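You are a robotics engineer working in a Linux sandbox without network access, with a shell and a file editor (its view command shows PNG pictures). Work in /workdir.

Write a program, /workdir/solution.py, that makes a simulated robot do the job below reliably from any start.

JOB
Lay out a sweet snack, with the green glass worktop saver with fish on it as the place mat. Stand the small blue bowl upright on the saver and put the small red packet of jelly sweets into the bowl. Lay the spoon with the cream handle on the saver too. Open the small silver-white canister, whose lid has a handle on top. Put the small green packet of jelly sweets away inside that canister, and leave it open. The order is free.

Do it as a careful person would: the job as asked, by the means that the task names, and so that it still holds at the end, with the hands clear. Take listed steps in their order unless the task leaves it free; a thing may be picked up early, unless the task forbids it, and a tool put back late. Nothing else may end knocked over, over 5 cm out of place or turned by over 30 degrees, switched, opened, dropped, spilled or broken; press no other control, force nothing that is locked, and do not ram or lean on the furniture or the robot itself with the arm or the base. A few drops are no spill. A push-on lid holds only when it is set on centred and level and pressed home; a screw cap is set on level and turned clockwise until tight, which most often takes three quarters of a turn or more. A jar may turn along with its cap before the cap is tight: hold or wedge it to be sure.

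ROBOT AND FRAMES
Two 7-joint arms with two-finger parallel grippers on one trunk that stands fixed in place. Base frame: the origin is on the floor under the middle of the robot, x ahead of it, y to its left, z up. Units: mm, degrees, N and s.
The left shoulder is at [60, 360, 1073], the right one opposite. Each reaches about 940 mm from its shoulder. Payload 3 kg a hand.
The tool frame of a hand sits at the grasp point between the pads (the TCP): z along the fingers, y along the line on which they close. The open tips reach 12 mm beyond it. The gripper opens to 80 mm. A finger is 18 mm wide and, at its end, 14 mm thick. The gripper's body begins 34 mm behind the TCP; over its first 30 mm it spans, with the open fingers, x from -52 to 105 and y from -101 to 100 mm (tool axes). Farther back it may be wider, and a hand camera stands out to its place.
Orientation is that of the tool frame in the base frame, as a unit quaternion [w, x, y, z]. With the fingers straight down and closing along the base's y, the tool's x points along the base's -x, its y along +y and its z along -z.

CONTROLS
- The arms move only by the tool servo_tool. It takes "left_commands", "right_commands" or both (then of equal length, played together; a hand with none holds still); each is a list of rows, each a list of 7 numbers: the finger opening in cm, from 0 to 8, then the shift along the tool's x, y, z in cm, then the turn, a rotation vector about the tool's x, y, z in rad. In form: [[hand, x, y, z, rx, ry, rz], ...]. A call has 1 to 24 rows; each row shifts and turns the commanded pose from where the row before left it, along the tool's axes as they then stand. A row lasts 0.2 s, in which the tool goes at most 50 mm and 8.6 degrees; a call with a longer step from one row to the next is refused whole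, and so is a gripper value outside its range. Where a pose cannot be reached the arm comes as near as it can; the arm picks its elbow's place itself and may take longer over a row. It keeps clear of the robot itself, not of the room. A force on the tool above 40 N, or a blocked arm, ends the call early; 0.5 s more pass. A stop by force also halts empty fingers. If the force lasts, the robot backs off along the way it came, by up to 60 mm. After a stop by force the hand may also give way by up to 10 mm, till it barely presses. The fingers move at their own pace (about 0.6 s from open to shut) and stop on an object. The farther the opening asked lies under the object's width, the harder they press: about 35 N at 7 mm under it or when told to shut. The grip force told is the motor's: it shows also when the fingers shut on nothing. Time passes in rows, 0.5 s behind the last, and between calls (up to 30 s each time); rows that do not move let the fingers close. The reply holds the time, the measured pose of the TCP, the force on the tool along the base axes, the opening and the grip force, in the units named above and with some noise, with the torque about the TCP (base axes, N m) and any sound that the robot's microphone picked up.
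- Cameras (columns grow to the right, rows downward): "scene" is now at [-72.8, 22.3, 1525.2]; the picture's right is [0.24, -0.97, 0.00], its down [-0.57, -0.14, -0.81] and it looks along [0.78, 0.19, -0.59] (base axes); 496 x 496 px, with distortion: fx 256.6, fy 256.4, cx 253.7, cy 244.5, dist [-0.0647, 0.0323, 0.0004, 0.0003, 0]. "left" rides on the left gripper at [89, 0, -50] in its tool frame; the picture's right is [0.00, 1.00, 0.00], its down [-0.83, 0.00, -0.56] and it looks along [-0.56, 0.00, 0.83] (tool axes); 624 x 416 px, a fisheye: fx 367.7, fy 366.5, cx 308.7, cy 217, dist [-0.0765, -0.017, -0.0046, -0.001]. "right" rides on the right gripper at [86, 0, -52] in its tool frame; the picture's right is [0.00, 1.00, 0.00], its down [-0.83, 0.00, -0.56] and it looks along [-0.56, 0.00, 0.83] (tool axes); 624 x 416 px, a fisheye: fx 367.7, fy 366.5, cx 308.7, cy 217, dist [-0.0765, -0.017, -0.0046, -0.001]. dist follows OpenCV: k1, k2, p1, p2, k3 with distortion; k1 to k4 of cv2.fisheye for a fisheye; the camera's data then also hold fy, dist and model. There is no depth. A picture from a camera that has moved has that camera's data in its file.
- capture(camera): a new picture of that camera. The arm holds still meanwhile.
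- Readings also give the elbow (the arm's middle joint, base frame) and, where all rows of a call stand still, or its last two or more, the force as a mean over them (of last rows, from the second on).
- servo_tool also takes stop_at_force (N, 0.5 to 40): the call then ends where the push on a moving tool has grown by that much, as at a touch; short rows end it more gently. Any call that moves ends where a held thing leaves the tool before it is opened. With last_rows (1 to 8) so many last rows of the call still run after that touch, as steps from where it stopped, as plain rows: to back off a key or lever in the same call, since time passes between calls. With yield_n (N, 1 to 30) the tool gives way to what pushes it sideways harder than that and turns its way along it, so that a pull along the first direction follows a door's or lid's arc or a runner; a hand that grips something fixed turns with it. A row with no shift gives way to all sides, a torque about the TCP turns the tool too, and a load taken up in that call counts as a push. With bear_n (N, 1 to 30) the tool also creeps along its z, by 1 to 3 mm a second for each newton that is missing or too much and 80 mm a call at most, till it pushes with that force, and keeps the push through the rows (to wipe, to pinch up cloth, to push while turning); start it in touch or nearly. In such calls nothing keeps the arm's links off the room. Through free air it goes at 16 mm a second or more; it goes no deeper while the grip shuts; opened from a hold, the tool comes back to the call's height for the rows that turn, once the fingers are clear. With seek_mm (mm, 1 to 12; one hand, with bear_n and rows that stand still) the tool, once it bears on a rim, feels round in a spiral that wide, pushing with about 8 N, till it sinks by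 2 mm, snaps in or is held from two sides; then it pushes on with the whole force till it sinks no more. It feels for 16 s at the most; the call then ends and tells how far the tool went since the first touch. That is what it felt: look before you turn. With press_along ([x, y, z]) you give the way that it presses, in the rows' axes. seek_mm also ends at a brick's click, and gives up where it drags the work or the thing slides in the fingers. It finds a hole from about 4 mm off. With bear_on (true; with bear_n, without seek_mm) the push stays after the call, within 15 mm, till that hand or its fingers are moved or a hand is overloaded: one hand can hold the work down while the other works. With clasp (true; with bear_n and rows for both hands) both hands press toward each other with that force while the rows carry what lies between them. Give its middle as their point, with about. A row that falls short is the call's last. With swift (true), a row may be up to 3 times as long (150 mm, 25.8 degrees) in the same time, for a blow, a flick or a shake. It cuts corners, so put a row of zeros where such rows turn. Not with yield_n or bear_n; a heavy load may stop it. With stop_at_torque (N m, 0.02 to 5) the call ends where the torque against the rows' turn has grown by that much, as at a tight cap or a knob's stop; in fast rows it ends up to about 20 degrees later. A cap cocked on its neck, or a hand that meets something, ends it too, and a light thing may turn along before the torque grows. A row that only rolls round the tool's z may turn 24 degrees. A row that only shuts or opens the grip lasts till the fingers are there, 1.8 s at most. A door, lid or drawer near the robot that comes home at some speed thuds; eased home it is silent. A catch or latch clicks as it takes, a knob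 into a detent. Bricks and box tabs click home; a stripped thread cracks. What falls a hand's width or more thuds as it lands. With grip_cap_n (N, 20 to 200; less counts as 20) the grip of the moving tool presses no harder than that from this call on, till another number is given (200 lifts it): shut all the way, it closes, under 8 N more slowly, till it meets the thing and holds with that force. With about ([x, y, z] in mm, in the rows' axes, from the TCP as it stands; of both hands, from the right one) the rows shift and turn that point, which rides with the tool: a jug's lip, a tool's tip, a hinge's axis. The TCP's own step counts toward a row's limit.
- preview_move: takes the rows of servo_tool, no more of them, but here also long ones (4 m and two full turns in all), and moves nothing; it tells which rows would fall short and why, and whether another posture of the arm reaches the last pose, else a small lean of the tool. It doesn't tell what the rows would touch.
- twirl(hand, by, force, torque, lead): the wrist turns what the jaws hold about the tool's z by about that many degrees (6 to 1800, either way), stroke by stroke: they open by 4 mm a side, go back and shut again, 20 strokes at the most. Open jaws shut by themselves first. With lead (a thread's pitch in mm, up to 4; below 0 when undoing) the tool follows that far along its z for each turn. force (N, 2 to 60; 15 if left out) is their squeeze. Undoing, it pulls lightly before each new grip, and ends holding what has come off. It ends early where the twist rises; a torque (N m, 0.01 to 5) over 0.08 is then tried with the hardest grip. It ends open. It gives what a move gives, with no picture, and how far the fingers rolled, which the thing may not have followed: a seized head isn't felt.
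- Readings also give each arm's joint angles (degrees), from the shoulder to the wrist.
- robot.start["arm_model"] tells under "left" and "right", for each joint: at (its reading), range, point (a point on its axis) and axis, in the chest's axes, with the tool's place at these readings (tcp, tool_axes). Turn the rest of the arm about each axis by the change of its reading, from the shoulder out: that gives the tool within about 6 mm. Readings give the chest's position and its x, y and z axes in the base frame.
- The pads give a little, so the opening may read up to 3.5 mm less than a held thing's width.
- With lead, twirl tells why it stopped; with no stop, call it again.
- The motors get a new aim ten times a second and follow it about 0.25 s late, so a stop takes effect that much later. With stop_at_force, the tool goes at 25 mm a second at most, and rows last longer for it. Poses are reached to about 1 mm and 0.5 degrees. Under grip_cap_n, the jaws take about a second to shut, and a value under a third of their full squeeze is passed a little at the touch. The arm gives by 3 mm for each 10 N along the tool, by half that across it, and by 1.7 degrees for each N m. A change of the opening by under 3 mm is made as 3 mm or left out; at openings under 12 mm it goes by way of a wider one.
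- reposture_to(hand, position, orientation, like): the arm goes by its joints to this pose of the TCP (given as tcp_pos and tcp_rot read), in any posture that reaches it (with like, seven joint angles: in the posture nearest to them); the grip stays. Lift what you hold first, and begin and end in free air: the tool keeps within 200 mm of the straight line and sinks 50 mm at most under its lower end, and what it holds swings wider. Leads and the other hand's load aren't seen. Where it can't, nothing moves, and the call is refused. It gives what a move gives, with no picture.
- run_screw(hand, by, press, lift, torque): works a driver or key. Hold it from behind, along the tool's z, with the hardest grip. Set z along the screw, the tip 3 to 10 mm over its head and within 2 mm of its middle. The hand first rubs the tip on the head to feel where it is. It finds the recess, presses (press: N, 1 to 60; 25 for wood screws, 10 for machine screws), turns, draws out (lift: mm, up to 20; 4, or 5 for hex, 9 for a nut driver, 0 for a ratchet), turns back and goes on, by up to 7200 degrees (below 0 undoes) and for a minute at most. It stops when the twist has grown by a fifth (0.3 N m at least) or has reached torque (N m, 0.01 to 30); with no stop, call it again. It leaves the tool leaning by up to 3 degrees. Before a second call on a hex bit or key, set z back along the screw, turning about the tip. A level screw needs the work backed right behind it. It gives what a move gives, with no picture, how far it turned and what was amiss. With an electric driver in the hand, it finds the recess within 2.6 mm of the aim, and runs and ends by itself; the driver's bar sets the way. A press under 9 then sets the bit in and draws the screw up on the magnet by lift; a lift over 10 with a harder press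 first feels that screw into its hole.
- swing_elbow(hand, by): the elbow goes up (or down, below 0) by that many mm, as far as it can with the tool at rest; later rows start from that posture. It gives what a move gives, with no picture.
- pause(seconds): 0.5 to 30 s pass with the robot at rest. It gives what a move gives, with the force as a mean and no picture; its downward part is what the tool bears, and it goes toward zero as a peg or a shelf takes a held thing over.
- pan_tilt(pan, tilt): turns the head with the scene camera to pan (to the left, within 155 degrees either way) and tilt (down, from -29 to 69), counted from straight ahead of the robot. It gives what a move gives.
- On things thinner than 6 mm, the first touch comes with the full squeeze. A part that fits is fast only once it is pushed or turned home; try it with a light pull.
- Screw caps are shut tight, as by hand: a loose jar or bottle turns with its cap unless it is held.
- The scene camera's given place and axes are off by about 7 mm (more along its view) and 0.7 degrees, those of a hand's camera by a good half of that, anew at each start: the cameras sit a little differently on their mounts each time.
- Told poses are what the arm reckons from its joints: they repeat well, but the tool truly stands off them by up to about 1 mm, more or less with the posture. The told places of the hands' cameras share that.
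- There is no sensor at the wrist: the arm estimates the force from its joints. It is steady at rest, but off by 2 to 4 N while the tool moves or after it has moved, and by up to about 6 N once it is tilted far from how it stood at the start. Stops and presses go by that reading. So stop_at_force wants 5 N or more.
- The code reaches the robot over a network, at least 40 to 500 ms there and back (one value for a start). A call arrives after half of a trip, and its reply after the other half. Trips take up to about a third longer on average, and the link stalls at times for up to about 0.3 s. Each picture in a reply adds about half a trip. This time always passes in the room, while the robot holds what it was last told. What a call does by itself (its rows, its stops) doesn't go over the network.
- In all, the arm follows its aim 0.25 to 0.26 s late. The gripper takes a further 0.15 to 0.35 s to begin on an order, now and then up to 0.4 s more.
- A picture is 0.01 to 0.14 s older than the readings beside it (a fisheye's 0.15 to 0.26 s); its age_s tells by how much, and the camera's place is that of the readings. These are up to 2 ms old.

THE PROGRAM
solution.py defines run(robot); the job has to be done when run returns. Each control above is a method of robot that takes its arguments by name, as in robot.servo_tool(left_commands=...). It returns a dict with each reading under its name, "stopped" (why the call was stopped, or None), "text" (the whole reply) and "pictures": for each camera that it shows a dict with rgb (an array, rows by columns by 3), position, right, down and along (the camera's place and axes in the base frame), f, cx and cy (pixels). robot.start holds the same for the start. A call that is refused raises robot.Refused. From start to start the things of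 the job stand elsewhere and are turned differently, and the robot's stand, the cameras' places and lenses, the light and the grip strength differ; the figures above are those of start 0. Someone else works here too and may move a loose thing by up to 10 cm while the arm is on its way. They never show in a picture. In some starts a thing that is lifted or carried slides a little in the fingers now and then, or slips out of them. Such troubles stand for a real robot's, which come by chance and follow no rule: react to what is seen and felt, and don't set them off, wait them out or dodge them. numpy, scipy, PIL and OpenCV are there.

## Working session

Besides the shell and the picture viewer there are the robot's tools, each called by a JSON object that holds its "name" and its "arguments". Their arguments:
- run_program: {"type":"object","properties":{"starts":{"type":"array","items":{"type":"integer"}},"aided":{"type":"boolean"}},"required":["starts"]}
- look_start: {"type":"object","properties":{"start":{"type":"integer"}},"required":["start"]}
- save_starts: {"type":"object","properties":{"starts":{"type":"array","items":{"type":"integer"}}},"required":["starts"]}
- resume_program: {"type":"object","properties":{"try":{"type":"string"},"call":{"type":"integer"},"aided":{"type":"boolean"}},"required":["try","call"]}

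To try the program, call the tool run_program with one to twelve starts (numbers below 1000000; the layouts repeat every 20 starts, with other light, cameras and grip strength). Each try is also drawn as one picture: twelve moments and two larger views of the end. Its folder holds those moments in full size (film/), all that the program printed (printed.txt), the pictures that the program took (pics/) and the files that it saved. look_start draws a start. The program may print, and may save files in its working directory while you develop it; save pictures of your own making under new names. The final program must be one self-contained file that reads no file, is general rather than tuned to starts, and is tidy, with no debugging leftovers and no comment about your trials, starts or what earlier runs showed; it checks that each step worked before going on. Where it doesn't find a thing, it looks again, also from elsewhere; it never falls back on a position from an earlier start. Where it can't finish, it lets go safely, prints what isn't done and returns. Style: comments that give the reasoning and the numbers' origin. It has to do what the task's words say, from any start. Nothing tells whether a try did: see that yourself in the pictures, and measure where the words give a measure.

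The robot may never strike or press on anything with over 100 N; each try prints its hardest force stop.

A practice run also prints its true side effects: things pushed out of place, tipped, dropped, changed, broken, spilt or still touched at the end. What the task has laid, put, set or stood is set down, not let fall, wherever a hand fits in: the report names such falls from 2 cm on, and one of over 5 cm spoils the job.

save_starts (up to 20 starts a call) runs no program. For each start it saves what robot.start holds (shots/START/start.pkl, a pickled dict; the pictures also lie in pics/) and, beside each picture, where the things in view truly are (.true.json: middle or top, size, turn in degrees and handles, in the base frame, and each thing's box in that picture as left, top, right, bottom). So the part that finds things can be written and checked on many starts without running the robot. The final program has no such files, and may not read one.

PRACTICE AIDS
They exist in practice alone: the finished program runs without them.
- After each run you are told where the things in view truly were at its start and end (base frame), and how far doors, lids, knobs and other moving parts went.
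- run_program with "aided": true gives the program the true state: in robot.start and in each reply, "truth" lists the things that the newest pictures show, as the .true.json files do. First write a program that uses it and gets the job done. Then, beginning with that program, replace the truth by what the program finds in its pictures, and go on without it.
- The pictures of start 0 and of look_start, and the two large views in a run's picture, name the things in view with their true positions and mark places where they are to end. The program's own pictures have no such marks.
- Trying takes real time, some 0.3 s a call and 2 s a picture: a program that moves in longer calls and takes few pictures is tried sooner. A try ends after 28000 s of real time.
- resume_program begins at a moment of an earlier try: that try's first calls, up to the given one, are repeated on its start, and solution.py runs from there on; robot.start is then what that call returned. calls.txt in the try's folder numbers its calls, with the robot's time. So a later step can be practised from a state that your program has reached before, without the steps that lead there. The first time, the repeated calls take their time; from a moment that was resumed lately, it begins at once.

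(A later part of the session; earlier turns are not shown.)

```bash
cd /workdir; cat src/a_head.py src/c_arm.py
```

```text
"""Lay out a snack on the worktop saver and put the spare packet away in the canister.

Things are found in the hand cameras by fitting their known shapes to their colours.  A small
planner picks the hand, the grasp and the way from a model of the arm's reach and of the hand's
outline.  Every step is judged from a new picture and done again if it did not work.
Units are mm, degrees and N, in the base frame.
"""
import heapq
import time
from collections import ChainMap, namedtuple
from contextlib import suppress
from functools import lru_cache, partial
from itertools import islice, product

import cv2
import numpy as np
from scipy.ndimage import map_coordinates
from scipy.optimize import minimize
from scipy.spatial.transform import Rotation

# ---------------------------------------------------------------- the things, as measured

TOP = 910.0                          # height of the worktop
SAVER = (270.0, 400.0, 6.0)
PACKET = (85.0, 60.0, 30.0)
SPOON = (181.0, 32.0, 9.0)           # x runs toward the scoop
HANDLE = (88.0, 13.0, 9.0)           # the spoon's cream half
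BOWL = (150.0, 150.0, 56.0)
BOWL_WALL = ((0, 3), (36, 4), (57, 20), (72, 53))       # radius and height of its middle line
BOWL_FLARE = 21.0                    # lean of that wall at the rim
BOWL_SEAT = 20.0                     # a packet lodges so high up the wall
CANISTER = (106.0, 106.0, 135.0)
CANISTER_WALL = ((0, 1), (52, 1), (52, 134))
RIM = TOP + CANISTER[2]
LID = (112.0, 112.0, 44.0)           # with its knob
LID_SKIRT = 14.0                     # so far it reaches down over the canister
LID_DOME = 26.0                      # height without the knob
KNOB = (22.0, 22.0, 12.0)
BOTTLE_TOP = (32.0, 32.0, 30.0)
JAR = (100.0, 100.0, 150.0)          # the glass jar with the wooden lid


class Setback(Exception):
    """A step went otherwise than planned."""


class Impasse(Setback):
    """A step cannot be done until other things have been moved."""


# ---------------------------------------------------------------- geometry

def turn(axis, degrees):
    """Rotation matrix about x (0), y (1) or z (2); for an array of angles, one for each."""
    angle = np.radians(np.asarray(degrees, float))
    i, j = (axis + 1) % 3, (axis + 2) % 3
    m = np.zeros(angle.shape + (3, 3))
    m[..., axis, axis] = 1
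    m[..., i, i] = m[..., j, j] = np.cos(angle)
    m[..., j, i] = np.sin(angle)
    m[..., i, j] = -np.sin(angle)
    return m


def heading(vector):
    return np.degrees(np.arctan2(vector[..., 1], vector[..., 0]))


def toward(degrees):
    return turn(2, degrees)[..., 0]


def wrap(degrees):
    return (degrees + 180) % 360 - 180


def length(vectors):
    return np.linalg.norm(vectors, axis=-1)


def unit(vectors):
    return vectors / (length(vectors)[..., None] + 1e-9)


def apart(one, other):
    """Distance between the middles of two solids, seen from above."""
    return length(one.centre[:2] - other.centre[:2])


def without(things, name):
    return {key: solid for key, solid in things.items() if key != name}


def ramp(values, zero, one):
    return np.clip((values - zero) / (one - zero), 0, 1)


def grid(*ranges):
    """Every combination of the values, as one flat array for each range."""
    return [a.ravel().astype(float) for a in np.meshgrid(*ranges, indexing="ij")]


UP = np.array([0.0, 0.0, 1.0])
DOWN = np.diag([1.0, -1.0, -1.0])        # tool axes with the fingers down and the camera ahead


def tool_axes(pose):
    """A pose is (x, y, z, yaw, tilt, roll).  Yaw is where the hand's camera side faces, tilt
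    swings the fingers toward that side, and roll swings them along the line they close on."""
    return turn(2, pose[..., 3]) @ turn(1, -pose[..., 4]) @ turn(0, pose[..., 5]) @ DOWN


def carried(points, poses):
    """Points of the tool frame in the base frame, at each pose."""
    return poses[..., None, :3] + points @ np.swapaxes(tool_axes(poses), -1, -2)


def shifted(pose, up=0.0, back=0.0):
    """The pose raised, and drawn back along the fingers."""
    out = np.array(pose, float)
    out[..., :3] -= back * tool_axes(out)[..., 2]
    out[..., 2] += up
    return out


class Solid:
    """A box, or a cylinder about its own z.  A vessel has the section of its wall as well."""
    CUBE = np.array(list(product((-1.0, 1.0), repeat=3)))
    DRUM = np.array([(np.cos(a), np.sin(a), z) for z in (-1, 1) for a in np.arange(24) * np.pi / 12])

    def __init__(self, centre, size, axes=np.eye(3), rounded=False, wall=None):
        self.centre = np.array(centre, float)
        self.size = np.array(size, float)
        self.axes = axes
        self.rounded = rounded
        self.wall = wall

    @classmethod
    def standing(cls, x, y, foot, size, yaw=0.0, **kind):
        return cls((x, y, foot + size[2] / 2), size, turn(2, yaw), **kind)

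    @classmethod
    def between(cls, low, high):
        return cls(np.add(low, high) / 2, np.abs(np.subtract(high, low)))

    @property
    def yaw(self):
        return heading(self.axes[:, 0])

    @property
    def foot(self):
        return self.corners()[:, 2].min()

    @property
    def top(self):
        return self.corners()[:, 2].max()

    def moved(self, centre, axes):
        return Solid(centre, self.size, axes, self.rounded, self.wall)

    def out_of(self, pose):
        """This solid, given in the tool frame, with the tool at that pose."""
        axes = tool_axes(pose)
        return self.moved(pose[:3] + axes @ self.centre, axes @ self.axes)

    def into(self, pose):
        axes = tool_axes(pose).T
        return self.moved(axes @ (self.centre - pose[:3]), axes @ self.axes)

    def footed(self, up):
        """The same box with its axes renamed, so that z is the one nearest to `up`."""
        order = np.roll([0, 1, 2], 2 - np.abs(up @ self.axes).argmax())
        axes = self.axes[:, order]
        return Solid(self.centre, self.size[order], axes if up @ axes[:, 2] > 0 else axes @ DOWN, self.rounded, self.wall)

    def upper_face(self, border=0.0):
        size = (*self.size[:2] - 2 * border, 1)
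        return Solid(self.centre + self.axes[:, 2] * self.size[2] / 2, size, self.axes, self.rounded)

    def corners(self):
        return self.centre + ((self.DRUM if self.rounded else self.CUBE) * self.size / 2) @ self.axes.T

    def skin(self):
        """Points on the surface: 6 mm apart along the edges, which hit first, and 18 on the faces."""
        points = []
        for spacing, sides in ((6, 2), (18, 1)):
            ticks = np.column_stack(grid(*(np.linspace(-1, 1, int(s // spacing) + 2) for s in self.size)))
            points.append(ticks[(np.abs(ticks) == 1).sum(1) >= sides])
        points = np.vstack(points)
        if self.rounded:
            points[:, :2] = unit(points[:, :2]) * np.abs(points[:, :2]).max(1, keepdims=True)
        return self.centre + (points * self.size / 2) @ self.axes.T

    def distance(self, points):
        """Signed distance of points from the surface."""
        x, y, z = np.moveaxis((points - self.centre) @ self.axes, -1, 0)
        a, b, c = self.size / 2
        if self.wall is not None:
            section = np.hypot(x, y) + 1j * (z + c)
            joints = [complex(*point) for point in self.wall]
            nearest = [p + (q - p) * np.clip(((section - p) / (q - p)).real, 0, 1) for p, q in zip(joints, joints[1:])]
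            return np.abs(section - np.array(nearest)).min(0) - (a - self.wall[-1][0])
        gaps = (np.hypot(x, y) - a, abs(z) - c) if self.rounded else (abs(x) - a, abs(y) - b, abs(z) - c)
        return np.sqrt(sum(np.maximum(g, 0) ** 2 for g in gaps)) + np.minimum(np.maximum.reduce(gaps), 0)

    def inset(self, points):
        """How far points lie inside the outline, seen from above; below 0 for those outside."""
        return -Solid(self.centre, (*self.size[:2], 1e4), self.axes, self.rounded).distance(points)


def finger_parts(opening):
    """Pad, bend and root of both fingers in the tool frame: they thicken outward to 26 mm."""
    spans = ((0, 15, 12, -6), (7, 22, -6, -14), (13, 26, -14, -34))
    return [Solid.between((-9, side * (opening / 2 + inner), front), (9, side * (opening / 2 + outer), back))
            for side in (-1, 1) for inner, outer, front, back in spans]


# The rest of the hand in the tool frame: shell, the small box on its back, camera with its stalk.
SHELL = Solid.between((-21, -101, -34), (21, 101, -114))
HAND_PARTS = (SHELL, Solid.between((-54, -22, -44), (-21, 22, -88)), Solid.between((21, -20, -39), (109, 20, -90)))


@lru_cache(maxsize=None)
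def hand_skin(opening):
    return np.vstack([part.skin() for part in (*finger_parts(opening), *HAND_PARTS)])


def fixtures(x, y):
    """The white worktop and what stands round it, measured from its near right corner."""
    return {
        "worktop": Solid.between((x, y, 0), (x + 620, y + 800, TOP)),
        "counter": Solid.between((x, y - 260, 0), (x + 620, y + 1400, TOP)),
        "scale": Solid.between((x + 18, y - 220, TOP), (x + 260, y - 57, TOP + 42)),
        "large wipes": Solid.between((x + 80, y - 195, TOP), (x + 275, y - 76, TOP + 72)),
        "small wipes": Solid.between((x + 120, y - 180, TOP), (x + 265, y - 90, TOP + 103)),
        "bottles": Solid.between((x + 260, y - 160, TOP), (x + 385, y - 56, TOP + 180)),
        "crock": Solid.standing(x + 512, y - 83, TOP, (310, 310, 350), rounded=True),
        "kettle": Solid.standing(x + 117, y + 1014, TOP, (240, 240, 260), rounded=True),
        "cupboard": Solid.between((x + 290, y + 455, TOP + 515), (x + 620, y + 1400, TOP + 1200)),
    }


# ---------------------------------------------------------------- moving

def line(start, end, mm=14.0, degrees=2.6):
    """Poses from one to the other.  Three of the usual steps stay within a row's 50 mm and 8.6 degrees."""
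    steps = max(length(end[:3] - start[:3]) / mm, length(end[3:] - start[3:]) / degrees)
    return np.linspace(start, end, int(steps) + 2)


def eased(leg, pace):
    """One pose for each row along a leg, at up to `pace` of its steps, starting and ending slowly."""
    rows, speeds = 0, np.zeros(0)
    while speeds.sum() * pace < len(leg) - 1:
        rows += 1
        speeds = np.minimum(np.arange(1, rows + 1), np.arange(rows, 0, -1)).clip(max=3) / 3
    if rows > 24:
        return eased(leg[:len(leg) // 2 + 1], pace) + eased(leg[len(leg) // 2:], pace)
    at = speeds.cumsum() / speeds.sum() * (len(leg) - 1)
    return [np.column_stack([np.interp(at, np.arange(len(leg)), column) for column in leg.T])]


class Arm:
    """One arm: what it can reach, what it holds, and the calls that move it."""
    UPPER, FORE = 326.6, 392.8        # shoulder to elbow and elbow to wrist, from the arm model
    NECK, OFFSET = 207.0, 88.0        # the wrist lies so far behind the TCP, and so far off its axis
    LIMB = 58.0                       # radius of the balls that stand for wrist and forearm

    def __init__(self, robot, side):
        start = robot.start
        self.robot, self.side = robot, side
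        self.sign = 1 if side == "left" else -1
        self.shoulder = np.add(start["chest position"], start["arm_model"][side]["point"][0])
        self.read(start)
        self.asked = self.width       # the opening it is told to have
        self.holding = self.load = None       # name of what it holds, and that solid in the tool frame
        self.camera_shift = mounting_error(start["pictures"][side], self.pose, self.width)

    def read(self, reply):
        w, x, y, z = reply[f"{self.side}_tcp_rot"]
        axes = Rotation.from_quat([x, y, z, w]).as_matrix()
        yaw, pitch, roll = Rotation.from_matrix(axes @ DOWN).as_euler("ZYX", degrees=True)
        self.pose = self.unwound(np.array([*reply[f"{self.side}_tcp_pos"], yaw, -pitch, roll]))
        self.width = reply[f"{self.side}_width"]
        self.reply = reply

    def wrist(self, poses):
        """Place of the wrist and the direction in which it stands off the tool's axis."""
        along = tool_axes(poses)[..., 2]
        neck = poses[..., :3] - self.NECK * along
        home = self.shoulder - neck
        off = unit(home - along * (home * along).sum(-1, keepdims=True))
        return neck + self.OFFSET * off, off

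    def twist(self, poses):
        """Angle of the last joint, counted from where the camera faces outward: -29 to 299."""
        off = np.einsum("...i,...ij->...j", self.wrist(poses)[1], tool_axes(poses))
        return (self.sign * (180 + heading(off)) + 45) % 360 - 45

    def unwound(self, poses):
        """The same poses with their yaw counted as the last joint turns, for it cannot go round."""
        out = np.array(poses, float)
        about = heading(out[..., :3] - self.shoulder) + self.sign * self.twist(out)
        out[..., 3] = about + wrap(out[..., 3] - about)
        return out

    def strain(self, poses):
        """0 for easy poses and 1 shortly before the elbow or a wrist joint is at its end."""
        span = self.wrist(poses)[0] - self.shoulder
        stretch = length(span)        # 719 with the elbow straight
        slant = np.clip((self.FORE ** 2 + stretch ** 2 - self.UPPER ** 2) / (2 * self.FORE * stretch), -1, 1)
        aim = (unit(span) * tool_axes(poses)[..., 2]).sum(-1)
        bend = np.degrees(np.arccos(aim) - np.arccos(slant)) - 12.1       # sixth joint: -33 at the least
        twist = self.twist(poses)
        return np.maximum.reduce([(stretch - 660) / 52, (400 - stretch) / 65, (5 - bend) / 25,
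                                  (10 - twist) / 27, (twist - 260) / 27, 0 * twist])

    def drawn_in(self, poses):
        """Poses that are too far for the arm, drawn level toward the shoulder."""
        out = np.array(poses, float)
        for _ in range(3):
            span = self.wrist(out)[0] - self.shoulder
            out[..., :2] -= unit(span[..., :2]) * np.maximum(length(span) - 713, 0)[..., None]
        return out

    def limbs(self, poses):
        """Middles of balls round wrist and forearm, which is taken to hang as low as it can."""
        along = tool_axes(poses)[..., 2]
        wrist, off = self.wrist(poses)
        across, home = np.cross(along, off), unit(self.shoulder - wrist)
        return np.stack([poses[..., :3] - back * along for back in (155, 205, 240)]
                        + [wrist + up * home + side * across for up in (0, 80, 160, 240) for side in (-50, 0, 50)], -2)

    def skin(self):
        return np.vstack([hand_skin(round(self.width))] + ([self.load.skin()] if self.holding else []))

    def send(self, poses, **options):
        """One row for each pose.  Tells whether the call was stopped."""
        chain = np.vstack([self.pose, poses])
        axes = tool_axes(chain)
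        shifts = np.einsum("ni,nij->nj", np.diff(chain[:, :3], axis=0), axes[:-1]) / 10
        turns = Rotation.from_matrix(np.swapaxes(axes[:-1], 1, 2) @ axes[1:]).as_rotvec()
        rows = np.column_stack([np.full(len(shifts), self.asked / 10), shifts, turns])
        reply = self.robot.servo_tool(**{f"{self.side}_commands": rows.tolist()}, **options)
        self.read(reply)
        # The thinnest thing that it holds is the bowl's 6 mm wall.
        if self.holding and (self.width < 3 or "left the tool" in (reply["stopped"] or "")):
            lost, self.holding = self.holding, None
            raise Setback(f"the {lost} slipped out of the {self.side} hand")
        return bool(reply["stopped"])

    def miss(self, poses):
        """How far the tool is from poses; a degree counts as 2 mm, its effect at the shell's ends."""
        return length(poses[..., :3] - self.pose[:3]) + 2 * length(wrap(poses[..., 3:] - self.pose[3:]))

    def follow(self, legs):
        """Move through free air, slower with a load, in as few calls as there can be."""
        calls = []
        for part in (part for leg in legs for part in eased(leg, 2 if self.holding else 3)):
            if calls and len(calls[-1]) + len(part) <= 24:
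                part = np.vstack([calls.pop(), part])
            calls.append(part)
        for poses in calls:
            if self.send(poses) or self.miss(poses[-1]) > 12:
                raise Setback(f"the {self.side} arm did not get where it was sent")

    def feel(self, goal, step=5.0, force=6.0):
        """Creep to a pose, by `step` mm a row.  Tells whether it touched something before."""
        while True:
            poses = line(self.pose, goal, step)[1:]
            if self.send(poses[:24], stop_at_force=force):
                return True
            if len(poses) <= 24:
                return False
            if self.miss(poses[23]) > 12:
                raise Setback(f"the {self.side} arm did not get where it was sent")

    def unwind(self):
        """With the upper arm upright, the first and third joints can wind up against each other."""
        position, orientation, joints = (self.reply[f"{self.side}_{key}"] for key in ("tcp_pos", "tcp_rot", "joint angles"))
        if max(abs(joints[0]), abs(joints[2])) > 70:
            with suppress(self.robot.Refused):    # it can work on as it is, with a little less reach
                self.read(self.robot.reposture_to(hand=self.side, position=position, orientation=orientation,
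                                                  like=[0, 0, 0, *joints[3:]]))

    def grip(self, opening):
        if opening != self.asked:
            self.asked = opening
            self.send(self.pose)
```

```bash
cd /workdir; cat src/b_see.py
```

```text
# ---------------------------------------------------------------- seeing

# The gain of a fit is the evidence that it explains, in pixels.  Its merit is the mean evidence
# within it less that in a band round it.  `shown` is the share of it that is in view.
Fit = namedtuple("Fit", "solid gain merit shown")


def fisheye(picture, directions):
    """Pixels of a hand camera for directions in the base frame."""
    x, y, z = np.moveaxis(directions @ np.array([picture["right"], picture["down"], picture["along"]]).T, -1, 0)
    radius = np.hypot(x, y) + 1e-9
    angle = np.arctan2(radius, z)
    scale = angle * np.polyval([*picture["dist"][::-1], 1], angle * angle) / radius
    return np.stack([picture["f"] * scale * x + picture["cx"], picture["fy"] * scale * y + picture["cy"]], -1)


def mounting_error(picture, pose, opening):
    """Shift of a hand camera from its told place, in tool axes.

    The black pads are in every picture and their place is known, so the camera is shifted until
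    their outline lies on the dark-to-light edges.  That ties it to the very point that grasps.
    """
    edges = (((9, 1.5, 9.7), (9, 9.6, 9.7), (0, 0, 1), 5),           # from, to, outward, samples
             ((9, 9.6, 9.7), (9, 9.6, -4.4), (0, 1, 0), 8),
             ((9, 9.6, -4.4), (-9, 8.8, -5.1), (0, 1, 0), 8),
             ((-9, 8.8, -5.1), (-9, 1.5, -5.1), (-1, 0, 0), 5))
    points = np.vstack([np.linspace(a, b, n + 2)[1:-1] for a, b, _, n in edges]) + (0, opening / 2, 0)
    outward = np.vstack([np.tile(out, (n, 1)) for _, _, out, n in edges])
    points, outward = (np.vstack([v, v * (1, -1, 1)]) for v in (points, outward))
    light = np.log(picture["rgb"].mean(2) + 20)

    def light_at(spots, shifts):
        uv = fisheye(picture, carried(spots - shifts[:, None], pose) - picture["position"])
        return map_coordinates(light, [uv[..., 1], uv[..., 0]], order=1, mode="nearest")

    best = np.zeros(3)
    for span, count, across in ((12, 17, 1.2), (1.5, 7, 0.5), (0.5, 7, 0.35)):
        shifts = best + np.array(list(product(np.linspace(-span, span, count), repeat=3)))
        step = light_at(points + across * outward, shifts) - light_at(points - across * outward, shifts)
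        best = shifts[np.clip(step, -1, 1).mean(1).argmax()]
    return best


class View:
    """A hand picture with its fisheye undone, so that straight edges are straight.

    Colours are logarithms taken against the white worktop, which cancels brightness and cast:
    light is log G, red is log R/G and blue is log B/G.
    """
    FOCAL, MIDDLE = 300.0, np.array([400, 300])       # pixels: holds the whole picture

    def __init__(self, picture, pose, opening, shift):
        self.eye = picture["position"] + tool_axes(pose) @ shift
        self.axes = np.array([picture["right"], picture["down"], picture["along"]]).T
        rgb = cv2.GaussianBlur(picture["rgb"].astype(np.float32), (0, 0), 0.7)
        rows, cols = np.indices(rgb.shape[:2])
        clear = (np.hypot(cols - picture["cx"], rows - picture["cy"]) < 0.9 * picture["f"]).astype(np.uint8)
        for part in finger_parts(opening):
            uv = fisheye(picture, carried(part.corners(), pose) - self.eye)
            cv2.fillPoly(clear, [cv2.convexHull(uv.round().astype(np.int32))], 0)
        uv = fisheye(picture, carried(np.linspace((22, -101, -34), (22, 101, -34), 15), pose) - self.eye)
        cv2.fillPoly(clear, [np.vstack([uv, uv[[-1, 0]] + (0, 999)]).round().astype(np.int32)], 0)     # the shell
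        clear = cv2.erode(clear, np.ones((7, 7), np.uint8), borderValue=0)

        # The mapping is smooth, so every fourth pixel of it is enough.
        coarse = np.dstack(np.meshgrid(*(np.arange(half // 2) * 4 + 1.5 for half in self.MIDDLE)))
        source = cv2.resize(fisheye(picture, self.rays(coarse)).astype(np.float32), None, fx=4, fy=4)
        self.valid = cv2.remap(clear, source, None, cv2.INTER_NEAREST) > 0
        self.covered = np.zeros_like(self.valid)      # where a known thing may hide what is behind it
        r, g, b = cv2.split(np.log(cv2.remap(rgb, source, None, cv2.INTER_LINEAR) + 8))
        colour = np.dstack([g, r - g, b - g])
        grey = colour[self.valid & (np.abs(r - g) < 0.14) & (np.abs(b - g) < 0.12) & (g > 4.3)][::7]
        white = np.median(grey, axis=0) if len(grey) > 200 else (5.18, 0.02, 0.04)     # else the usual white
        self.light, self.red, self.blue = cv2.split(colour - np.float32(white))

    def rays(self, pixels):
        flat = (pixels - self.MIDDLE) / self.FOCAL
        return np.concatenate([flat, np.ones_like(flat[..., :1])], -1) @ self.axes.T

    def pixels(self, points):
        local = (points - self.eye) @ self.axes
        return self.MIDDLE + self.FOCAL * local[..., :2] / np.maximum(local[..., 2:], 5)

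    def places(self, pixels, height):
        """Where the rays of these pixels come down to that height."""
        rays = self.rays(pixels)
        return self.eye[:2] + rays[..., :2] * (self.eye[2] - height) / np.maximum(-rays[..., 2:], 0.01)

    def outline(self, solid, rim=0):
        """Window of the view round a solid, the share of each pixel it covers, its whole area."""
        hull = cv2.convexHull(self.pixels(solid.corners()).astype(np.float32))[:, 0]
        low = np.clip(hull.min(0).astype(int) - 1 - rim, 0, 2 * self.MIDDLE - 1)
        high = np.clip(hull.max(0).astype(int) + 3 + rim, low + 1, 2 * self.MIDDLE)
        zoom = int(np.clip(400 // (high - low).max(), 1, 8))      # drawing adds half a pixel all round
        mask = np.zeros(zoom * (high - low)[::-1], np.uint8)
        cv2.fillConvexPoly(mask, (((hull - low + 0.5) * zoom - 0.5) * 16).astype(np.int32), 255, cv2.LINE_AA, 4)
        mask = cv2.resize(mask, (high - low).tolist(), interpolation=cv2.INTER_AREA) * np.float32(1 / 255)
        return np.s_[low[1]:high[1], low[0]:high[0]], mask, cv2.contourArea(hull)

    def footprint(self, solid):
        """The pixels that a solid takes up, and three more all round."""
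        out = np.zeros_like(self.valid)
        if (solid.centre - self.eye) @ self.axes[:, 2] > 0:
            window, mask, _ = self.outline(solid, 3)
            out[window] = cv2.dilate(mask, np.ones((7, 7), np.uint8)) > 0
        return out

    def hide(self, solid):
        self.valid &= ~self.footprint(solid)

    def cover(self, solids):
        self.covered = np.any([np.zeros_like(self.valid), *map(self.footprint, solids)], 0)

    def mean(self, values, solid, counted=None):
        """Mean of the values over what shows of a solid, and the share of it that shows."""
        window, mask, area = self.outline(solid)
        mask *= (self.valid if counted is None else counted)[window]
        return float((values[window] * mask).sum() / (mask.sum() + 1e-6)), float(mask.sum() / (area + 1e-6))

    def blobs(self, evidence):
        marked = cv2.morphologyEx(((evidence > 0.5) & self.valid).astype(np.uint8), cv2.MORPH_CLOSE, np.ones((5, 5)))
        return [cv2.convexHull(contour) for contour in cv2.findContours(marked, cv2.RETR_EXTERNAL, cv2.CHAIN_APPROX_SIMPLE)[0]
                if cv2.contourArea(contour) > 40]

    def fit(self, evidence, blob, shape, start, steps):
        """Move shape(*values) until it covers the most evidence and the least else.

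        Print and glints leave gaps within the blob, which count for nothing.  Sides that are seen
        aslant mirror the worktop, so gaps there count little.
        """
        within = cv2.fillConvexPoly(np.zeros(evidence.shape, np.uint8), blob, 1)
        within = cv2.erode(within, np.ones((3, 3))).astype(np.float32)
        counted = self.valid & (~self.covered | (evidence + within > 0.5))
        gain = (np.maximum(2 * evidence, within) - 1) * counted
        loss = 0.85 * np.minimum(gain, 0)
        gain -= loss

        def total(values, solid):
            window, mask, _ = self.outline(solid)
            return float((values[window] * mask).sum())

        def cost(values):
            solid = shape(*values)
            return -total(gain, solid) - total(loss, solid.upper_face())

        simplex = np.vstack([start, start + np.diag(steps)])
        options = {"initial_simplex": simplex, "xatol": 0.3, "fatol": 1e9, "maxfev": 160}
        best = minimize(cost, start, method="Nelder-Mead", options=options)
        solid = shape(*best.x)
        window, mask, _ = self.outline(solid, 8)
        band = (cv2.dilate(mask, np.ones((15, 15))) - cv2.dilate(mask, np.ones((3, 3)))) * self.valid[window]
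        filled = np.maximum(evidence, 0.8 * within)
        whole, shown = self.mean(filled, solid, counted)
        inside = 0.3 * whole + 0.7 * self.mean(filled, solid.upper_face(), counted)[0]
        return Fit(solid, -best.fun, inside - float((evidence[window] * band).sum() / (band.sum() + 1e-6)), shown)

    def fits(self, evidence, blob, shape, allowed, least_shown):
        """Fits of a shape, which is a function of x, y and yaw, to a blob of about its size."""
        sample = shape(*self.places(blob[:, 0].mean(0), TOP), 0)
        (x, y), _, yaw = cv2.minAreaRect(self.places(blob[:, 0], sample.centre[2]).astype(np.float32))
        ratio = cv2.contourArea(blob) / (self.outline(shape(x, y, yaw))[2] + 1e-6)
        if not (0.5 * least_shown < ratio < 3.5 and allowed(x, y)):
            return []
        step = sample.size[:2].min() / 8 + 1
        if sample.rounded:
            return [self.fit(evidence, blob, partial(shape, yaw=0), np.array([x, y]), (step, step))]
        turns = (0, 45, 90, 135) if sample.size[2] > 20 else (0, 90)      # a tall box's blob hardly tells its turn
        return [self.fit(evidence, blob, shape, np.array([x, y, yaw + t]), (step, step, 10)) for t in turns]

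    def finds(self, evidence, shapes, allowed, least_merit, least_shown):
        """The shapes that explain blobs of evidence, best first.

        The first shape is the expected one: another must show almost whole and fit clearly better.
        """
        good = []
        for blob in self.blobs(evidence):
            expected, *others = (self.fits(evidence, blob, shape, allowed, least_shown) for shape in shapes)
            odd = [fit._replace(gain=0.95 * fit.gain) for fit in sum(others, []) if fit.shown > 0.93]
            best = max(expected + odd, key=lambda fit: fit.gain, default=None)
            if best and best.merit > least_merit and best.shown > least_shown:
                good.append(best)
        return [fit.solid for fit in sorted(good, key=lambda fit: -fit.merit)]

    # Each limit below lies about midway between a thing's colour and that of what lies around it.

    def reddish(self):
        """Wood and the floor are red too, but lack blue."""
        return ramp(self.red, 0.35, 0.75) * ramp(self.red + self.blue, 0.15, 0.45)

    def greenish(self):
        """The packet's leaf green: the saver's green has far more blue in it."""
        return ramp(self.red, -0.2, -0.45) * ramp(self.blue, -0.36, -0.56)

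    def sea_green(self):
        return ramp(self.red, -0.08, -0.2) * ramp(self.blue, -0.62, -0.48) * ramp(self.light, -1.8, -1.4)

    def navy(self):
        """The bowl's inside, which is nearly black at the bottom.  The saver's blue fish has less red."""
        tinge = np.where(self.light < -1.3, 0.25, 0.0)
        return ramp(self.blue - self.red + tinge, 0.3, 0.6) * ramp(self.blue + self.red, -0.45, -0.2)

    def wooden(self):
        """Brown reflections in steel are duller and darker."""
        return (ramp(3 * (self.red - self.blue) + self.light, 0.7, 1.2) * ramp(self.red, 0.1, 0.2)
                * ramp(self.red, 0.9, 0.7) * ramp(self.blue, -0.15, -0.3))

    def cream(self):
        """A little yellower than the white around it, or than plain white where it lies on green."""
        def around(values, scale):
            return cv2.medianBlur(np.clip(values * scale + 128, 0, 255).astype(np.uint8), 91) / np.float32(scale) - 128 / scale

        on_white = around(self.red, 400) > -0.12
        red, blue = (values - around(values, 400) * on_white for values in (self.red, self.blue))
        return (ramp(-blue - red, 0.01, 0.06) * ramp(blue, -0.04, -0.11) * ramp(red, -0.1, -0.02)
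                * ramp(self.red, 0.26, 0.17) * ramp(self.light - around(self.light, 50), -0.25, -0.08))

    def grey(self):
        return ramp(np.abs(self.red - self.blue), 0.3, 0.18) * ramp(self.light, -1.2, -0.9)


def find_corner(view):
    """Near right corner of the white worktop: white inside, the floor before it, beige beside it."""
    xs, ys = np.arange(400, 900, 2.0), np.arange(-520, 300, 2.0)
    uv = view.pixels(np.column_stack(grid(xs, ys, [TOP]))).reshape(len(xs), len(ys), 2).astype(np.float32)
    white = ramp(np.abs(view.red - view.blue), 0.24, 0.12) * ramp(view.light, -0.9, -0.6)
    total = cv2.integral(cv2.remap((2 * white - 1) * view.valid, uv, None, cv2.INTER_NEAREST))
    i, j = np.ogrid[20:len(xs) - 100, 20:len(ys) - 180]

    def mean(i0, i1, j0, j1):
        area = (i1 - i0) * (j1 - j0)
        return (total[i + i1, j + j1] - total[i + i0, j + j1] - total[i + i1, j + j0] + total[i + i0, j + j0]) / area

    front = mean(0, 15, 0, 100) - mean(-15, 0, 0, 100)
    seam = mean(0, 100, 0, 15) - mean(0, 100, -15, 0)
    expanse = mean(0, 100, 0, 180)    # the grey scale beside it has such edges too, but is small
    row, col = np.unravel_index((front + seam + 2 * expanse).argmax(), front.shape)
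    if min(front[row, col], seam[row, col]) < 0.9:        # of 2 for a flawless edge
        return None
    return xs[row + 20] - 1, ys[col + 20] - 1


def find_mouth(view, last):
    """The open canister, or None: a ring of its rim's size that is dark within and light without."""
    light = np.where(view.valid & ~view.covered, view.light, np.float32("nan"))
    ring = toward(np.arange(0, 360, 7.5))
    best = np.array([*last.centre[:2], RIM])
    for span, step, across in ((160, 4, 5.0), (5, 1, 2.5)):
        spots = best + np.column_stack(grid(*2 * [np.arange(-span, span + 1, step)], [0]))
        rings = (view.pixels(spots[:, None] + (CANISTER_WALL[-1][0] + side) * ring) for side in (-across, across))
        inner, outer = (cv2.remap(light, uv.astype(np.float32), None, cv2.INTER_LINEAR, borderValue=np.nan) for uv in rings)
        edge = np.clip((outer - inner) / 0.7, -1, 1)
        # A whole ring gets 0.87 and a third of one 0.69, which will do only at the place where it was.
        merit = np.nan_to_num(edge).mean(1) / (np.isfinite(edge).mean(1) + 0.15)
        merit += 0.1 * (length(spots[:, :2] - last.centre[:2]) < 15)
        best = spots[merit.argmax()]
    return last.moved((*best[:2], last.centre[2]), last.axes) if merit.max() > 0.72 else None


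def whole_spoon(view, last, handle):
    """The spoon to a handle, or None.  Steel takes on any colour, but its neck stands out as a ridge."""
    colour = np.dstack([view.light, 2 * view.red, 2 * view.blue])
    along, across = grid(np.arange(50, 86, 2), np.arange(-12, 13))
    options = []
    for yaw in (handle.yaw, handle.yaw + 180):
        spots = handle.centre + np.column_stack([along, across, 0 * along]) @ turn(2, yaw).T
        uv = view.pixels(spots).reshape(-1, 25, 2).astype(np.float32)
        strip = cv2.remap(colour, uv, None, cv2.INTER_LINEAR)
        sides = [length(strip[:, 7:18] - side.mean(1, keepdims=True)) for side in (strip[:, :4], strip[:, -4:])]
        shown = cv2.remap(view.valid.astype(np.uint8), uv, None, cv2.INTER_NEAREST).min(1)
        ridge = np.mean(ramp(np.minimum(*sides).max(1), 0.08, 0.3) * shown)
        spoon = Solid(handle.centre + (SPOON[0] - HANDLE[0]) / 2 * toward(yaw), SPOON, turn(2, yaw))
        familiar = last is not None and apart(spoon, last) < 15 and abs(wrap(yaw - last.yaw)) < 15
        options.append((ridge + 0.6 * familiar, spoon))
    merit, spoon = max(options, key=lambda option: option[0])
    return spoon if merit > 0.5 else None


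LOOSE = ("canister", "lid", "jar", "bowl", "red packet", "green packet")       # these may hide lower things
PACKETS = {"red packet": View.reddish, "green packet": View.greenish}
LIES = (PACKET, (PACKET[0], PACKET[2], PACKET[1]), (PACKET[1], PACKET[2], PACKET[0]))     # flat, on edge, on end


def is_open(things):
    return "canister" in things and ("lid" not in things or things["lid"].foot < RIM - 50)


def sightings(view, known, held, lost):
    """The things that a view shows well, by name.  Unless lost, each is sought near its last place."""
    found = {}
    things = ChainMap(found, without(known, held))

    def over(name, x, y, beyond=0.0):
        return name in things and things[name].inset(np.array([x, y, TOP])) > -beyond

    def seek(name, evidence, shapes, least_merit, least_shown, whole=lambda part: part):
        def allowed(x, y):
            if name in known and name not in lost and not over(name, x, y, 110):
                return False
            # Only the packets' colours are not mimicked by the beige tops or by the back row.
            return over("worktop", x, y, 100) if name in PACKETS else over("worktop", x, y, -10) and (x < 1020 or name == "jar")

        if name != held:
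            height = shapes[0](0, 0, 0).top + 10
            view.cover(things[key] for key in LOOSE if key != name and key in things and things[key].top > height)
            parts = view.finds(evidence, shapes, allowed, least_merit, least_shown)
            found.update((name, solid) for solid in islice(filter(None, map(whole, parts)), 1))

    def ground(x, y):
        return TOP + SAVER[2] * over("saver", x, y)

    def bed(x, y):
        return things["bowl"].foot + BOWL_SEAT if over("bowl", x, y, -35) else ground(x, y)

    def box(size, floor=ground):
        return lambda x, y, yaw: Solid.standing(x, y, floor(x, y), size, yaw)

    def disc(diameter, height, floor=lambda x, y: TOP, thickness=1):
        size = (diameter, diameter, thickness)
        return lambda x, y, yaw: Solid.standing(x, y, floor(x, y) + height - thickness, size, rounded=True)

    def drum(size, wall=None):
        return lambda top: Solid.standing(*top.centre[:2], top.top - size[2], size, rounded=True, wall=wall)

    def lid_under(knob):
        lid = Solid.standing(*knob.centre[:2], knob.top + 3 - LID[2], LID, rounded=True)
        greyness, shown = view.mean(view.grey(), lid.upper_face(4))
        return lid if greyness > 0.75 and shown > 0.4 else None

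    if "worktop" not in known:
        corner = find_corner(view)
        if corner is None:
            return found
        found.update(fixtures(*corner))

    wooden, least_shown = view.wooden(), 0.2 if held in PACKETS else 0.65     # a packet hides most of the bowl
    seek("jar", wooden, [disc(JAR[0], JAR[2], thickness=20)], 0.75, 0.6, drum(JAR))
    seek("bowl", view.navy(), [disc(147, BOWL[2], ground)], 0.6, least_shown, drum(BOWL, BOWL_WALL))
    seek("saver", view.sea_green(), [box(SAVER, lambda x, y: TOP)], 0.6, 0.7)
    seek("spoon", view.cream(), [box(HANDLE)], 0.55, 0.75, partial(whole_spoon, view, known.get("spoon")))
    view.cover(things[name] for name in {"bowl"} & things.keys())      # it is a dark ring too
    if "canister" in known and (canister := find_mouth(view, known["canister"])):
        found["canister"] = canister

    # A packet fills nearly a third of the bowl's mouth, and at least a twentieth of the canister's.
    for name, vessel, share in (("red packet", "bowl", 0.15), ("green packet", "canister", 0.03)):
        evidence = PACKETS[name](view)
        if name != held and vessel in things and np.prod(view.mean(evidence, things[vessel].upper_face(4))) > share:
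            found[name] = Solid(things[vessel].centre, (PACKET[1], PACKET[1], PACKET[2]), rounded=True)
        else:
            lies = sorted(LIES, key=lambda lie: name in known and lie != tuple(known[name].size))
            seek(name, evidence, [box(lie, bed) for lie in lies], 0.65, 0.7)

    for name in {"red packet", "spoon"} & things.keys():      # parts of them could pass for the small things below
        view.hide(things[name])
    seek("bottle top", view.reddish(), [disc(BOTTLE_TOP[0], 30, ground, 30)], 0.7, 0.9)
    lidless = "canister" in found or is_open(things)          # the knob alone would not tell its height
    knob = disc(21, LID[2] - 3, ground if lidless else lambda x, y: RIM - LID_SKIRT, 6)
    seek("lid", wooden, [knob], 0.55, 0.9, lid_under)
    if "lid" in found and not lidless:
        found["canister"] = Solid.standing(*found["lid"].centre[:2], TOP, CANISTER, rounded=True, wall=CANISTER_WALL)
    return found
```

```bash
cd /workdir; cat src/d_plan.py
```

```text
# ---------------------------------------------------------------- planning

Grasps = namedtuple("Grasps", "poses costs width opening")
Places = namedtuple("Places", "hovers poses costs vessel")
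Move = namedtuple("Move", "cost arm hover pose")

HOVER = 90.0          # so far behind a grasp, the hand's camera has the thing in its middle
POISED = 50.0         # within this of that pose, its picture is exact enough to grasp by
RETREAT = 70.0        # draws the fingers clear of anything they have let go
GROUND = ("worktop", "counter", "saver")


def gaps(obstacles, arm, poses, skin):
    """Clearance of each obstacle from the arm and the points on its tool, at each pose."""
    points, limbs = carried(skin, poses), arm.limbs(poses)
    out = []
    for solid in obstacles.values():
        gap = solid.distance(limbs).min(-1) - arm.LIMB
        near = solid.distance(poses[..., :3]) < length(skin).max() + 40
        if near.any():
            gap[near] = np.minimum(gap[near], solid.distance(points[near]).min(-1))
        out.append(gap)
    return np.stack(out, -1)


def ranked(obstacles, arm, hovers, poses, costs, close, stages, loaded=False):
    """The moves that are in reach and clear, best first.

    Each stage is (from, to, points on the tool).  The ground and the thing named by `close` may
    come within 1.5 mm.  The rest is known less well: it must stay 7 mm off and should stay 25.
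    A move that is under way may use up a reserve, or a closer look would often overturn it.
    """
    near = np.array([name in GROUND or name == close for name in obstacles])
    ends = [shifted(poses, up=25)] + [end for stage in stages for end in stage[:2]]
    strain = np.max([arm.strain(end) for end in ends], 0)
    hovers, poses = arm.unwound(hovers), arm.unwound(poses)
    under_way = (arm.miss(hovers) < POISED) | loaded
    # Less turning is better, and a move that the hand is already poised for is worth keeping.
    costs = costs + 25 * strain ** 2 + 0.04 * length(hovers[:, 3:] - arm.pose[3:]) + 15 * np.tanh(arm.miss(hovers) / 60)
    lowest = carried(np.vstack([part.corners() for part in HAND_PARTS]), poses)[..., 2].min(1)
    order = np.argsort(costs)
    order = order[((strain < 0.94 + 0.14 * under_way) & (lowest > TOP + 1.5))[order]]
    waiting = []
    while len(order):
        batch, order = order[:12], order[12:]
        gap = np.min([gaps(obstacles, arm, np.linspace(start[batch], end[batch], 4), skin).min(0)
                      for start, end, skin in stages], 0)
        for i, tight, wide in zip(batch, gap[:, near].min(1), gap[:, ~near].min(1)):
            if tight > 1.5 and wide > 7 - 3 * under_way[i]:
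                heapq.heappush(waiting, (costs[i] + 1.5 * max(25 - wide, 0) + 3 * max(5 - tight, 0), i))
        while waiting and (not len(order) or waiting[0][0] <= costs[order[0]]):
            cost, i = heapq.heappop(waiting)
            yield Move(cost, arm, hovers[i], poses[i])


def leaves_freely(obstacles, arm, leg, skin):
    """Whether a leg that starts in a tight spot touches nothing on its way out."""
    gap = gaps(obstacles, arm, leg, skin)
    return (gap >= np.minimum(gap[0] - 1.5, 1.5)).all()


def pickings(things, name, arm, grasps):
    hovers = shifted(grasps.poses, back=HOVER)
    # The outlines of lid and spoon are wider than knob and handle, and would seem in their own way.
    obstacles = without(things, name) if name in ("lid", "spoon") else things
    stages = [(hovers, grasps.poses, hand_skin(grasps.opening))]
    return ranked(obstacles, arm, hovers, grasps.poses, grasps.costs, name, stages)


def release_opening(width, places):
    """In a vessel the fingers have room to open by just 4 mm a side."""
    return min(round(width) + (8 if places.vessel else 26), 80)


def placings(others, arm, load, width, places):
    hand = hand_skin(release_opening(width, places))
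    stages = [(places.hovers, shifted(places.poses, up=4), np.vstack([hand, load.skin()])),
              (places.poses, shifted(places.poses, back=RETREAT), hand)]
    return ranked(others, arm, places.hovers, places.poses, places.costs, places.vessel, stages, load is arm.load)


def as_held(thing, pose):
    """The thing in the tool frame, once the closing jaws have turned it square and centred it."""
    load = thing.moved(thing.centre, turn(2, wrap(4 * (pose[3] - thing.yaw)) / 4) @ thing.axes).into(pose)
    if thing.wall is None:
        load.centre[1] = 0
    return load


def transfer(things, name, arms, grasps_of, places_for, among=8):
    """The best of the first few grasps after which the thing can also be put down, or None."""
    grasps, others = grasps_of(things[name]), without(things, name)
    picks = heapq.merge(*(pickings(things, name, arm, grasps) for arm in arms), key=lambda move: move.cost)
    puts = {}

    def whole_cost(pick):
        arm, load = pick.arm, as_held(things[name], pick.pose)
        hold = (arm, *(load.centre / 4).round(), *(10 * load.axes[:, 2]).round())     # many grasps hold it alike
        if hold not in puts and len(puts) < 40:
            puts[hold] = next(placings(others, arm, load, grasps.width, places_for(others, load)), None)
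        lift = arm.drawn_in(line(pick.pose, shifted(pick.pose, up=160)))
        if puts.get(hold) and leaves_freely(others, arm, lift, np.vstack([hand_skin(round(grasps.width)), load.skin()])):
            return pick.cost + puts[hold].cost
        return None

    priced = ((whole_cost(pick), pick) for pick in islice(picks, 150))
    feasible = islice((pair for pair in priced if pair[0] is not None), among)
    return min(feasible, key=lambda pair: pair[0], default=(None, None))[1]


def route(things, arm, goal):
    """Legs of the lowest clear way to a pose: up, across and down.  Low, so that a slip is harmless."""
    goal = arm.unwound(goal)
    obstacles, skin = without(things, arm.holding), arm.skin()
    margin = np.array([12 if name in GROUND else 18 for name in obstacles])
    for height in np.arange(min(arm.pose[2], goal[2]), 1330, 12):
        ends = [shifted(end, up=max(height - end[2], 0)) for end in (arm.pose, goal)]
        rise, cross, sink = (arm.drawn_in(line(a, b)) for a, b in zip([arm.pose, *ends], [*ends, goal]))
        clear = not obstacles or ((gaps(obstacles, arm, cross, skin) > margin).all()
                                  and all(leaves_freely(obstacles, arm, leg, skin) for leg in (rise, sink[::-1])))
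        if clear and arm.strain(cross).max() < 1.4:
            return [leg for leg in (rise, cross, sink) if length(leg[-1] - leg[0]) > 0.1]
    raise Setback(f"there is no clear way for the {arm.side} arm")


# Grasps.  Their costs are in mm of clearance that one would give up for a handier grasp.

def pinches(points, yaw, tilt, floor):
    """Poses at these points, raised where a fingertip's edge would come within 2 mm of the floor."""
    lean = np.radians(tilt)
    height = np.maximum(points[:, 2], floor + 2 + 12 * np.cos(lean) + 9 * np.abs(np.sin(lean)))
    return np.column_stack([points[:, :2], height, yaw, tilt, 0 * yaw])


def spoon_grasps(spoon):
    """By the handle, best near the middle of the spoon, where it balances."""
    out, flip, skew, tilt = grid((22, 36, 50, 64), (0, 180), (0, -12, 12), (0, 12, 24, 36, 48, -12))
    points = spoon.centre - out[:, None] * spoon.axes[:, 0]
    poses = pinches(points, spoon.yaw + flip + skew, tilt, spoon.foot)
    return Grasps(poses, 0.5 * out + abs(skew) + 0.4 * abs(tilt) + 6 * (tilt < 0), HANDLE[1], 30)


def bowl_grasps(bowl):
    """By the near rim, 9 mm down, with the pads as slanted as the wall so that it stays level."""
    side, flip = grid(np.arange(-70, 71, 7), (-1, 1))
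    points = bowl.centre - 69 * toward(side) + (0, 0, BOWL[2] / 2 - 9)
    poses = np.column_stack([points, side + 90 * flip, 0 * side, -BOWL_FLARE * flip])
    return Grasps(poses, 0.15 * abs(side), 6.5, 36)


def lid_grasps(lid):
    yaw, tilt = grid(np.arange(0, 360, 10), (0, 10, 20, 28, 35, 42))
    points = lid.centre - 3 * np.sin(np.radians(tilt))[:, None] * toward(yaw)     # the pads' middle is 3 mm ahead
    return Grasps(pinches(points, yaw, tilt, lid.foot + LID_DOME), 0.4 * tilt, 20.0, 50)


def packet_grasps(packet, width, tilts, slides, depth):
    """Across the given width, `depth` under the top and slid toward the hand's back.

    Skewed grasps get past a neighbour, and the closing jaws turn the packet square.
    """
    ahead = packet.yaw + (90 if packet.size[0] == width else 0)
    slide, flip, skew, tilt = grid(slides, (0, 180), (0, -8, 8, -16, 16, -22, 22), tilts)
    points = packet.centre - slide[:, None] * toward(ahead + flip) + (0, 0, packet.size[2] / 2 - depth)
    poses = pinches(points, ahead + flip + skew, tilt, packet.foot)
    costs = 0.4 * abs(slide - slides[0]) + 1.5 * abs(skew) + 0.5 * abs(tilt - tilts[0]) + 6 * (tilt < 0)
    return Grasps(poses, costs, width, min(round(width) + 30, 80))


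def broad(packet):
    """The greatest width that fits the jaws, as the packet lies."""
    return PACKET[1] if PACKET[1] in packet.size[:2] else PACKET[2]


def level_grasps(packet):
    return packet_grasps(packet, broad(packet), (0, 12, 24, 36, 48, -12), (0, 10, -10, 20, -20, 30, -30), 9)


def tipping_grasps(packet):
    """Tilted by about 45 degrees, so that the hand is tilted no more than that after a quarter turn."""
    return packet_grasps(packet, broad(packet), (45, 40, 50), (20, 26, 14), 12)


def top_grasps(packet):
    """An upright packet by its thin side and just under its top, to reach deep into the canister."""
    return packet_grasps(packet, PACKET[2], (0, 8, 16, 22, 28, 34, 40), (0, 8), 3)


def presses(thing):
    """Poses with the lowest edge of the shut fingertips on the back of a packet or a handle."""
    leans = np.array([(0, 0), (10, 0), (-10, 0), (20, 0), (0, 10), (0, -10), (0, 18), (0, -18)])
    spots = (-25, -40, -55) if thing.size[0] == SPOON[0] else (0, -15, 15)
    spot, yaw, lean = grid(spots, np.arange(0, 360, 15), range(len(leans)))
    poses = np.column_stack([np.zeros((len(yaw), 3)), yaw, leans[lean.astype(int)]])
    tips = carried(np.column_stack(grid((-9, 9), (-15, 15), [12])), poses)
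    lowest = tips[..., 2:] < tips[..., 2:].min(1, keepdims=True) + 0.1
    poses[:, :3] = thing.centre + spot[:, None] * thing.axes[:, 0] - (tips * lowest).sum(1) / lowest.sum(1)
    poses[:, 2] += thing.size[2] / 2 + 2
    return poses, 0.4 * abs(spot - spots[0]) + length(poses[:, 4:])


def sliding(things, name, arms, grasps_of):
    """How to slide a hemmed-in thing to where it can be grasped: the move and the shift, or None."""
    thing, skin = things[name], things[name].skin()
    around = [solid for key, solid in things.items() if key != name and solid.top > thing.foot + 1]
    way, reach = grid(np.arange(0, 360, 20), (35, 60, 90, 120))
    shifts = reach[:, None] * toward(way)
    paths = skin + np.linspace(0 * shifts, shifts, 7)[:, :, None]
    clear = things["worktop"].inset(paths[-1]).min(1) > 15
    for solid in around:
        gap = solid.distance(paths).min(-1)
        clear &= (gap > np.minimum(gap[0] - 0.5, 12)).all(0)
    room = np.min([solid.distance(thing.centre + shifts + (0, 0, 30)) for solid in around], 0)
    order = np.argsort(0.4 * reach - np.minimum(room, 125))
    poses, costs = presses(thing)
    hovers, shut = shifted(poses, back=HOVER), hand_skin(0)
    for shift in shifts[order[clear[order]]][:12]:
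        after = {**things, name: thing.moved(thing.centre + shift, thing.axes)}
        if any(next(pickings(after, name, arm, grasps_of(after[name])), None) for arm in arms):
            stages = [(hovers, poses, shut), (poses, poses + (*shift, 0, 0, 0), shut)]
            moves = [next(ranked(things, arm, hovers, poses, costs, name, stages), None) for arm in arms]
            if any(moves):
                return min(filter(None, moves), key=lambda move: move.cost), shift
    return None


# Places for a load, which is given in the tool frame.

def poses_over(load, spots, yaw, lean=0.0):
    """Poses that hold the load level, but for `lean`, with its foot on each spot."""
    x, y, z = load.axes[:, 2]
    poses = np.zeros((len(spots), 6))
    poses[:, 3], poses[:, 4], poses[:, 5] = yaw, np.degrees(np.arcsin(x)) + lean, np.degrees(np.arctan2(-y, -z))
    corners = carried(load.corners(), poses)
    poses[:, :3] = spots - np.column_stack([corners[..., :2].mean(1), corners[..., 2].min(1)])
    return poses


def on_saver(things, load, home):
    """Well inside the saver's edge and near `home` (in the saver's axes); long things square with it."""
    saver = things["saver"]
    x, y, yaw = grid(np.arange(-60, 61, 20), np.arange(-120, 161, 20), np.arange(0, 360, 15))
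    spots = saver.centre + np.column_stack([x, y, 0 * x + SAVER[2] / 2]) @ saver.axes.T
    poses = poses_over(load, spots, saver.yaw + yaw)
    costs = 0.25 * np.hypot(x - home[0], y - home[1])
    if not load.rounded:
        askew = np.abs(wrap(heading(tool_axes(poses) @ load.axes[:, 0]) - saver.yaw))
        costs += 0.3 * np.minimum(askew, 180 - askew) + 0.06 * askew
    inside = saver.inset(carried(load.corners(), poses)).min(1) > 22
    return Places(shifted(poses[inside], up=25), poses[inside], costs[inside], None)


def in_bowl(things, load):
    bowl = things["bowl"]
    yaw, = grid(np.arange(0, 360, 10))
    spots = np.tile([*bowl.centre[:2], bowl.foot + BOWL_SEAT + 3], (len(yaw), 1))
    poses = poses_over(load, spots, yaw)
    return Places(shifted(poses, up=BOWL[2] - BOWL_SEAT + 20), poses, 0 * yaw, "bowl")


def in_canister(things, load):
    """As deep as the hand's shell lets it go, for that is wider than the mouth.

    Where the canister is far off, the packet goes in leaning: the more tilt, the more reach.
    """
    canister = things["canister"]
    yaw, ahead, lean, spare = grid(np.arange(0, 360, 10), (0, -5, 5, 10), (0, 7, 14), (0, 4, 9))
    spots = canister.centre + ahead[:, None] * toward(yaw)
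    spots[:, 2] = RIM + 20
    hovers, poses = poses_over(load, spots, yaw, lean), poses_over(load, spots, yaw)
    poses[:, 2] -= carried(SHELL.corners(), poses)[..., 2].min(1) - (RIM + 3 + spare)
    return Places(hovers, poses, 0.3 * abs(ahead) + 0.5 * lean + 2 * spare, "canister")


def aside(things, load):
    """On the worktop, clear of its edges and its things, and toward its front middle.

    A packet is only set down for a while, so it may go on the saver as well.
    """
    near, right, _ = things["worktop"].corners().min(0)
    x, y, yaw = grid(near + np.arange(50, 380, 22), right + np.arange(50, 560, 22), np.arange(0, 360, 20))
    spots = np.column_stack([x, y, 0 * x + TOP])
    raised = (things["saver"].inset(spots) > 0) & (not load.rounded)
    spots[:, 2] += SAVER[2] * raised
    poses = poses_over(load, spots, yaw)
    outline = carried(load.corners(), poses)
    on_saver, off_saver = things["saver"].inset(outline).min(1) > 0, things["saver"].inset(outline).max(1) < -10
    free = np.where(raised, on_saver, off_saver) & (things["worktop"].inset(outline).min(1) > 18)
    room = np.min([-solid.inset(spots) for name, solid in things.items() if name not in GROUND and solid.foot < RIM], 0)
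    free &= room > load.size[:2].min() / 2 + 12
    costs = 0.08 * np.hypot(x - near - 130, y - right - 230) + 0.3 * np.maximum(120 - room, 0) + 10 * raised
    return Places(shifted(poses[free], up=25), poses[free], costs[free], None)


def tipped_aside(things, load):
    """The same, on that end of the load which points away from the hand."""
    return aside(things, load.footed(turn(1, 90) @ load.axes[:, 2]))
```

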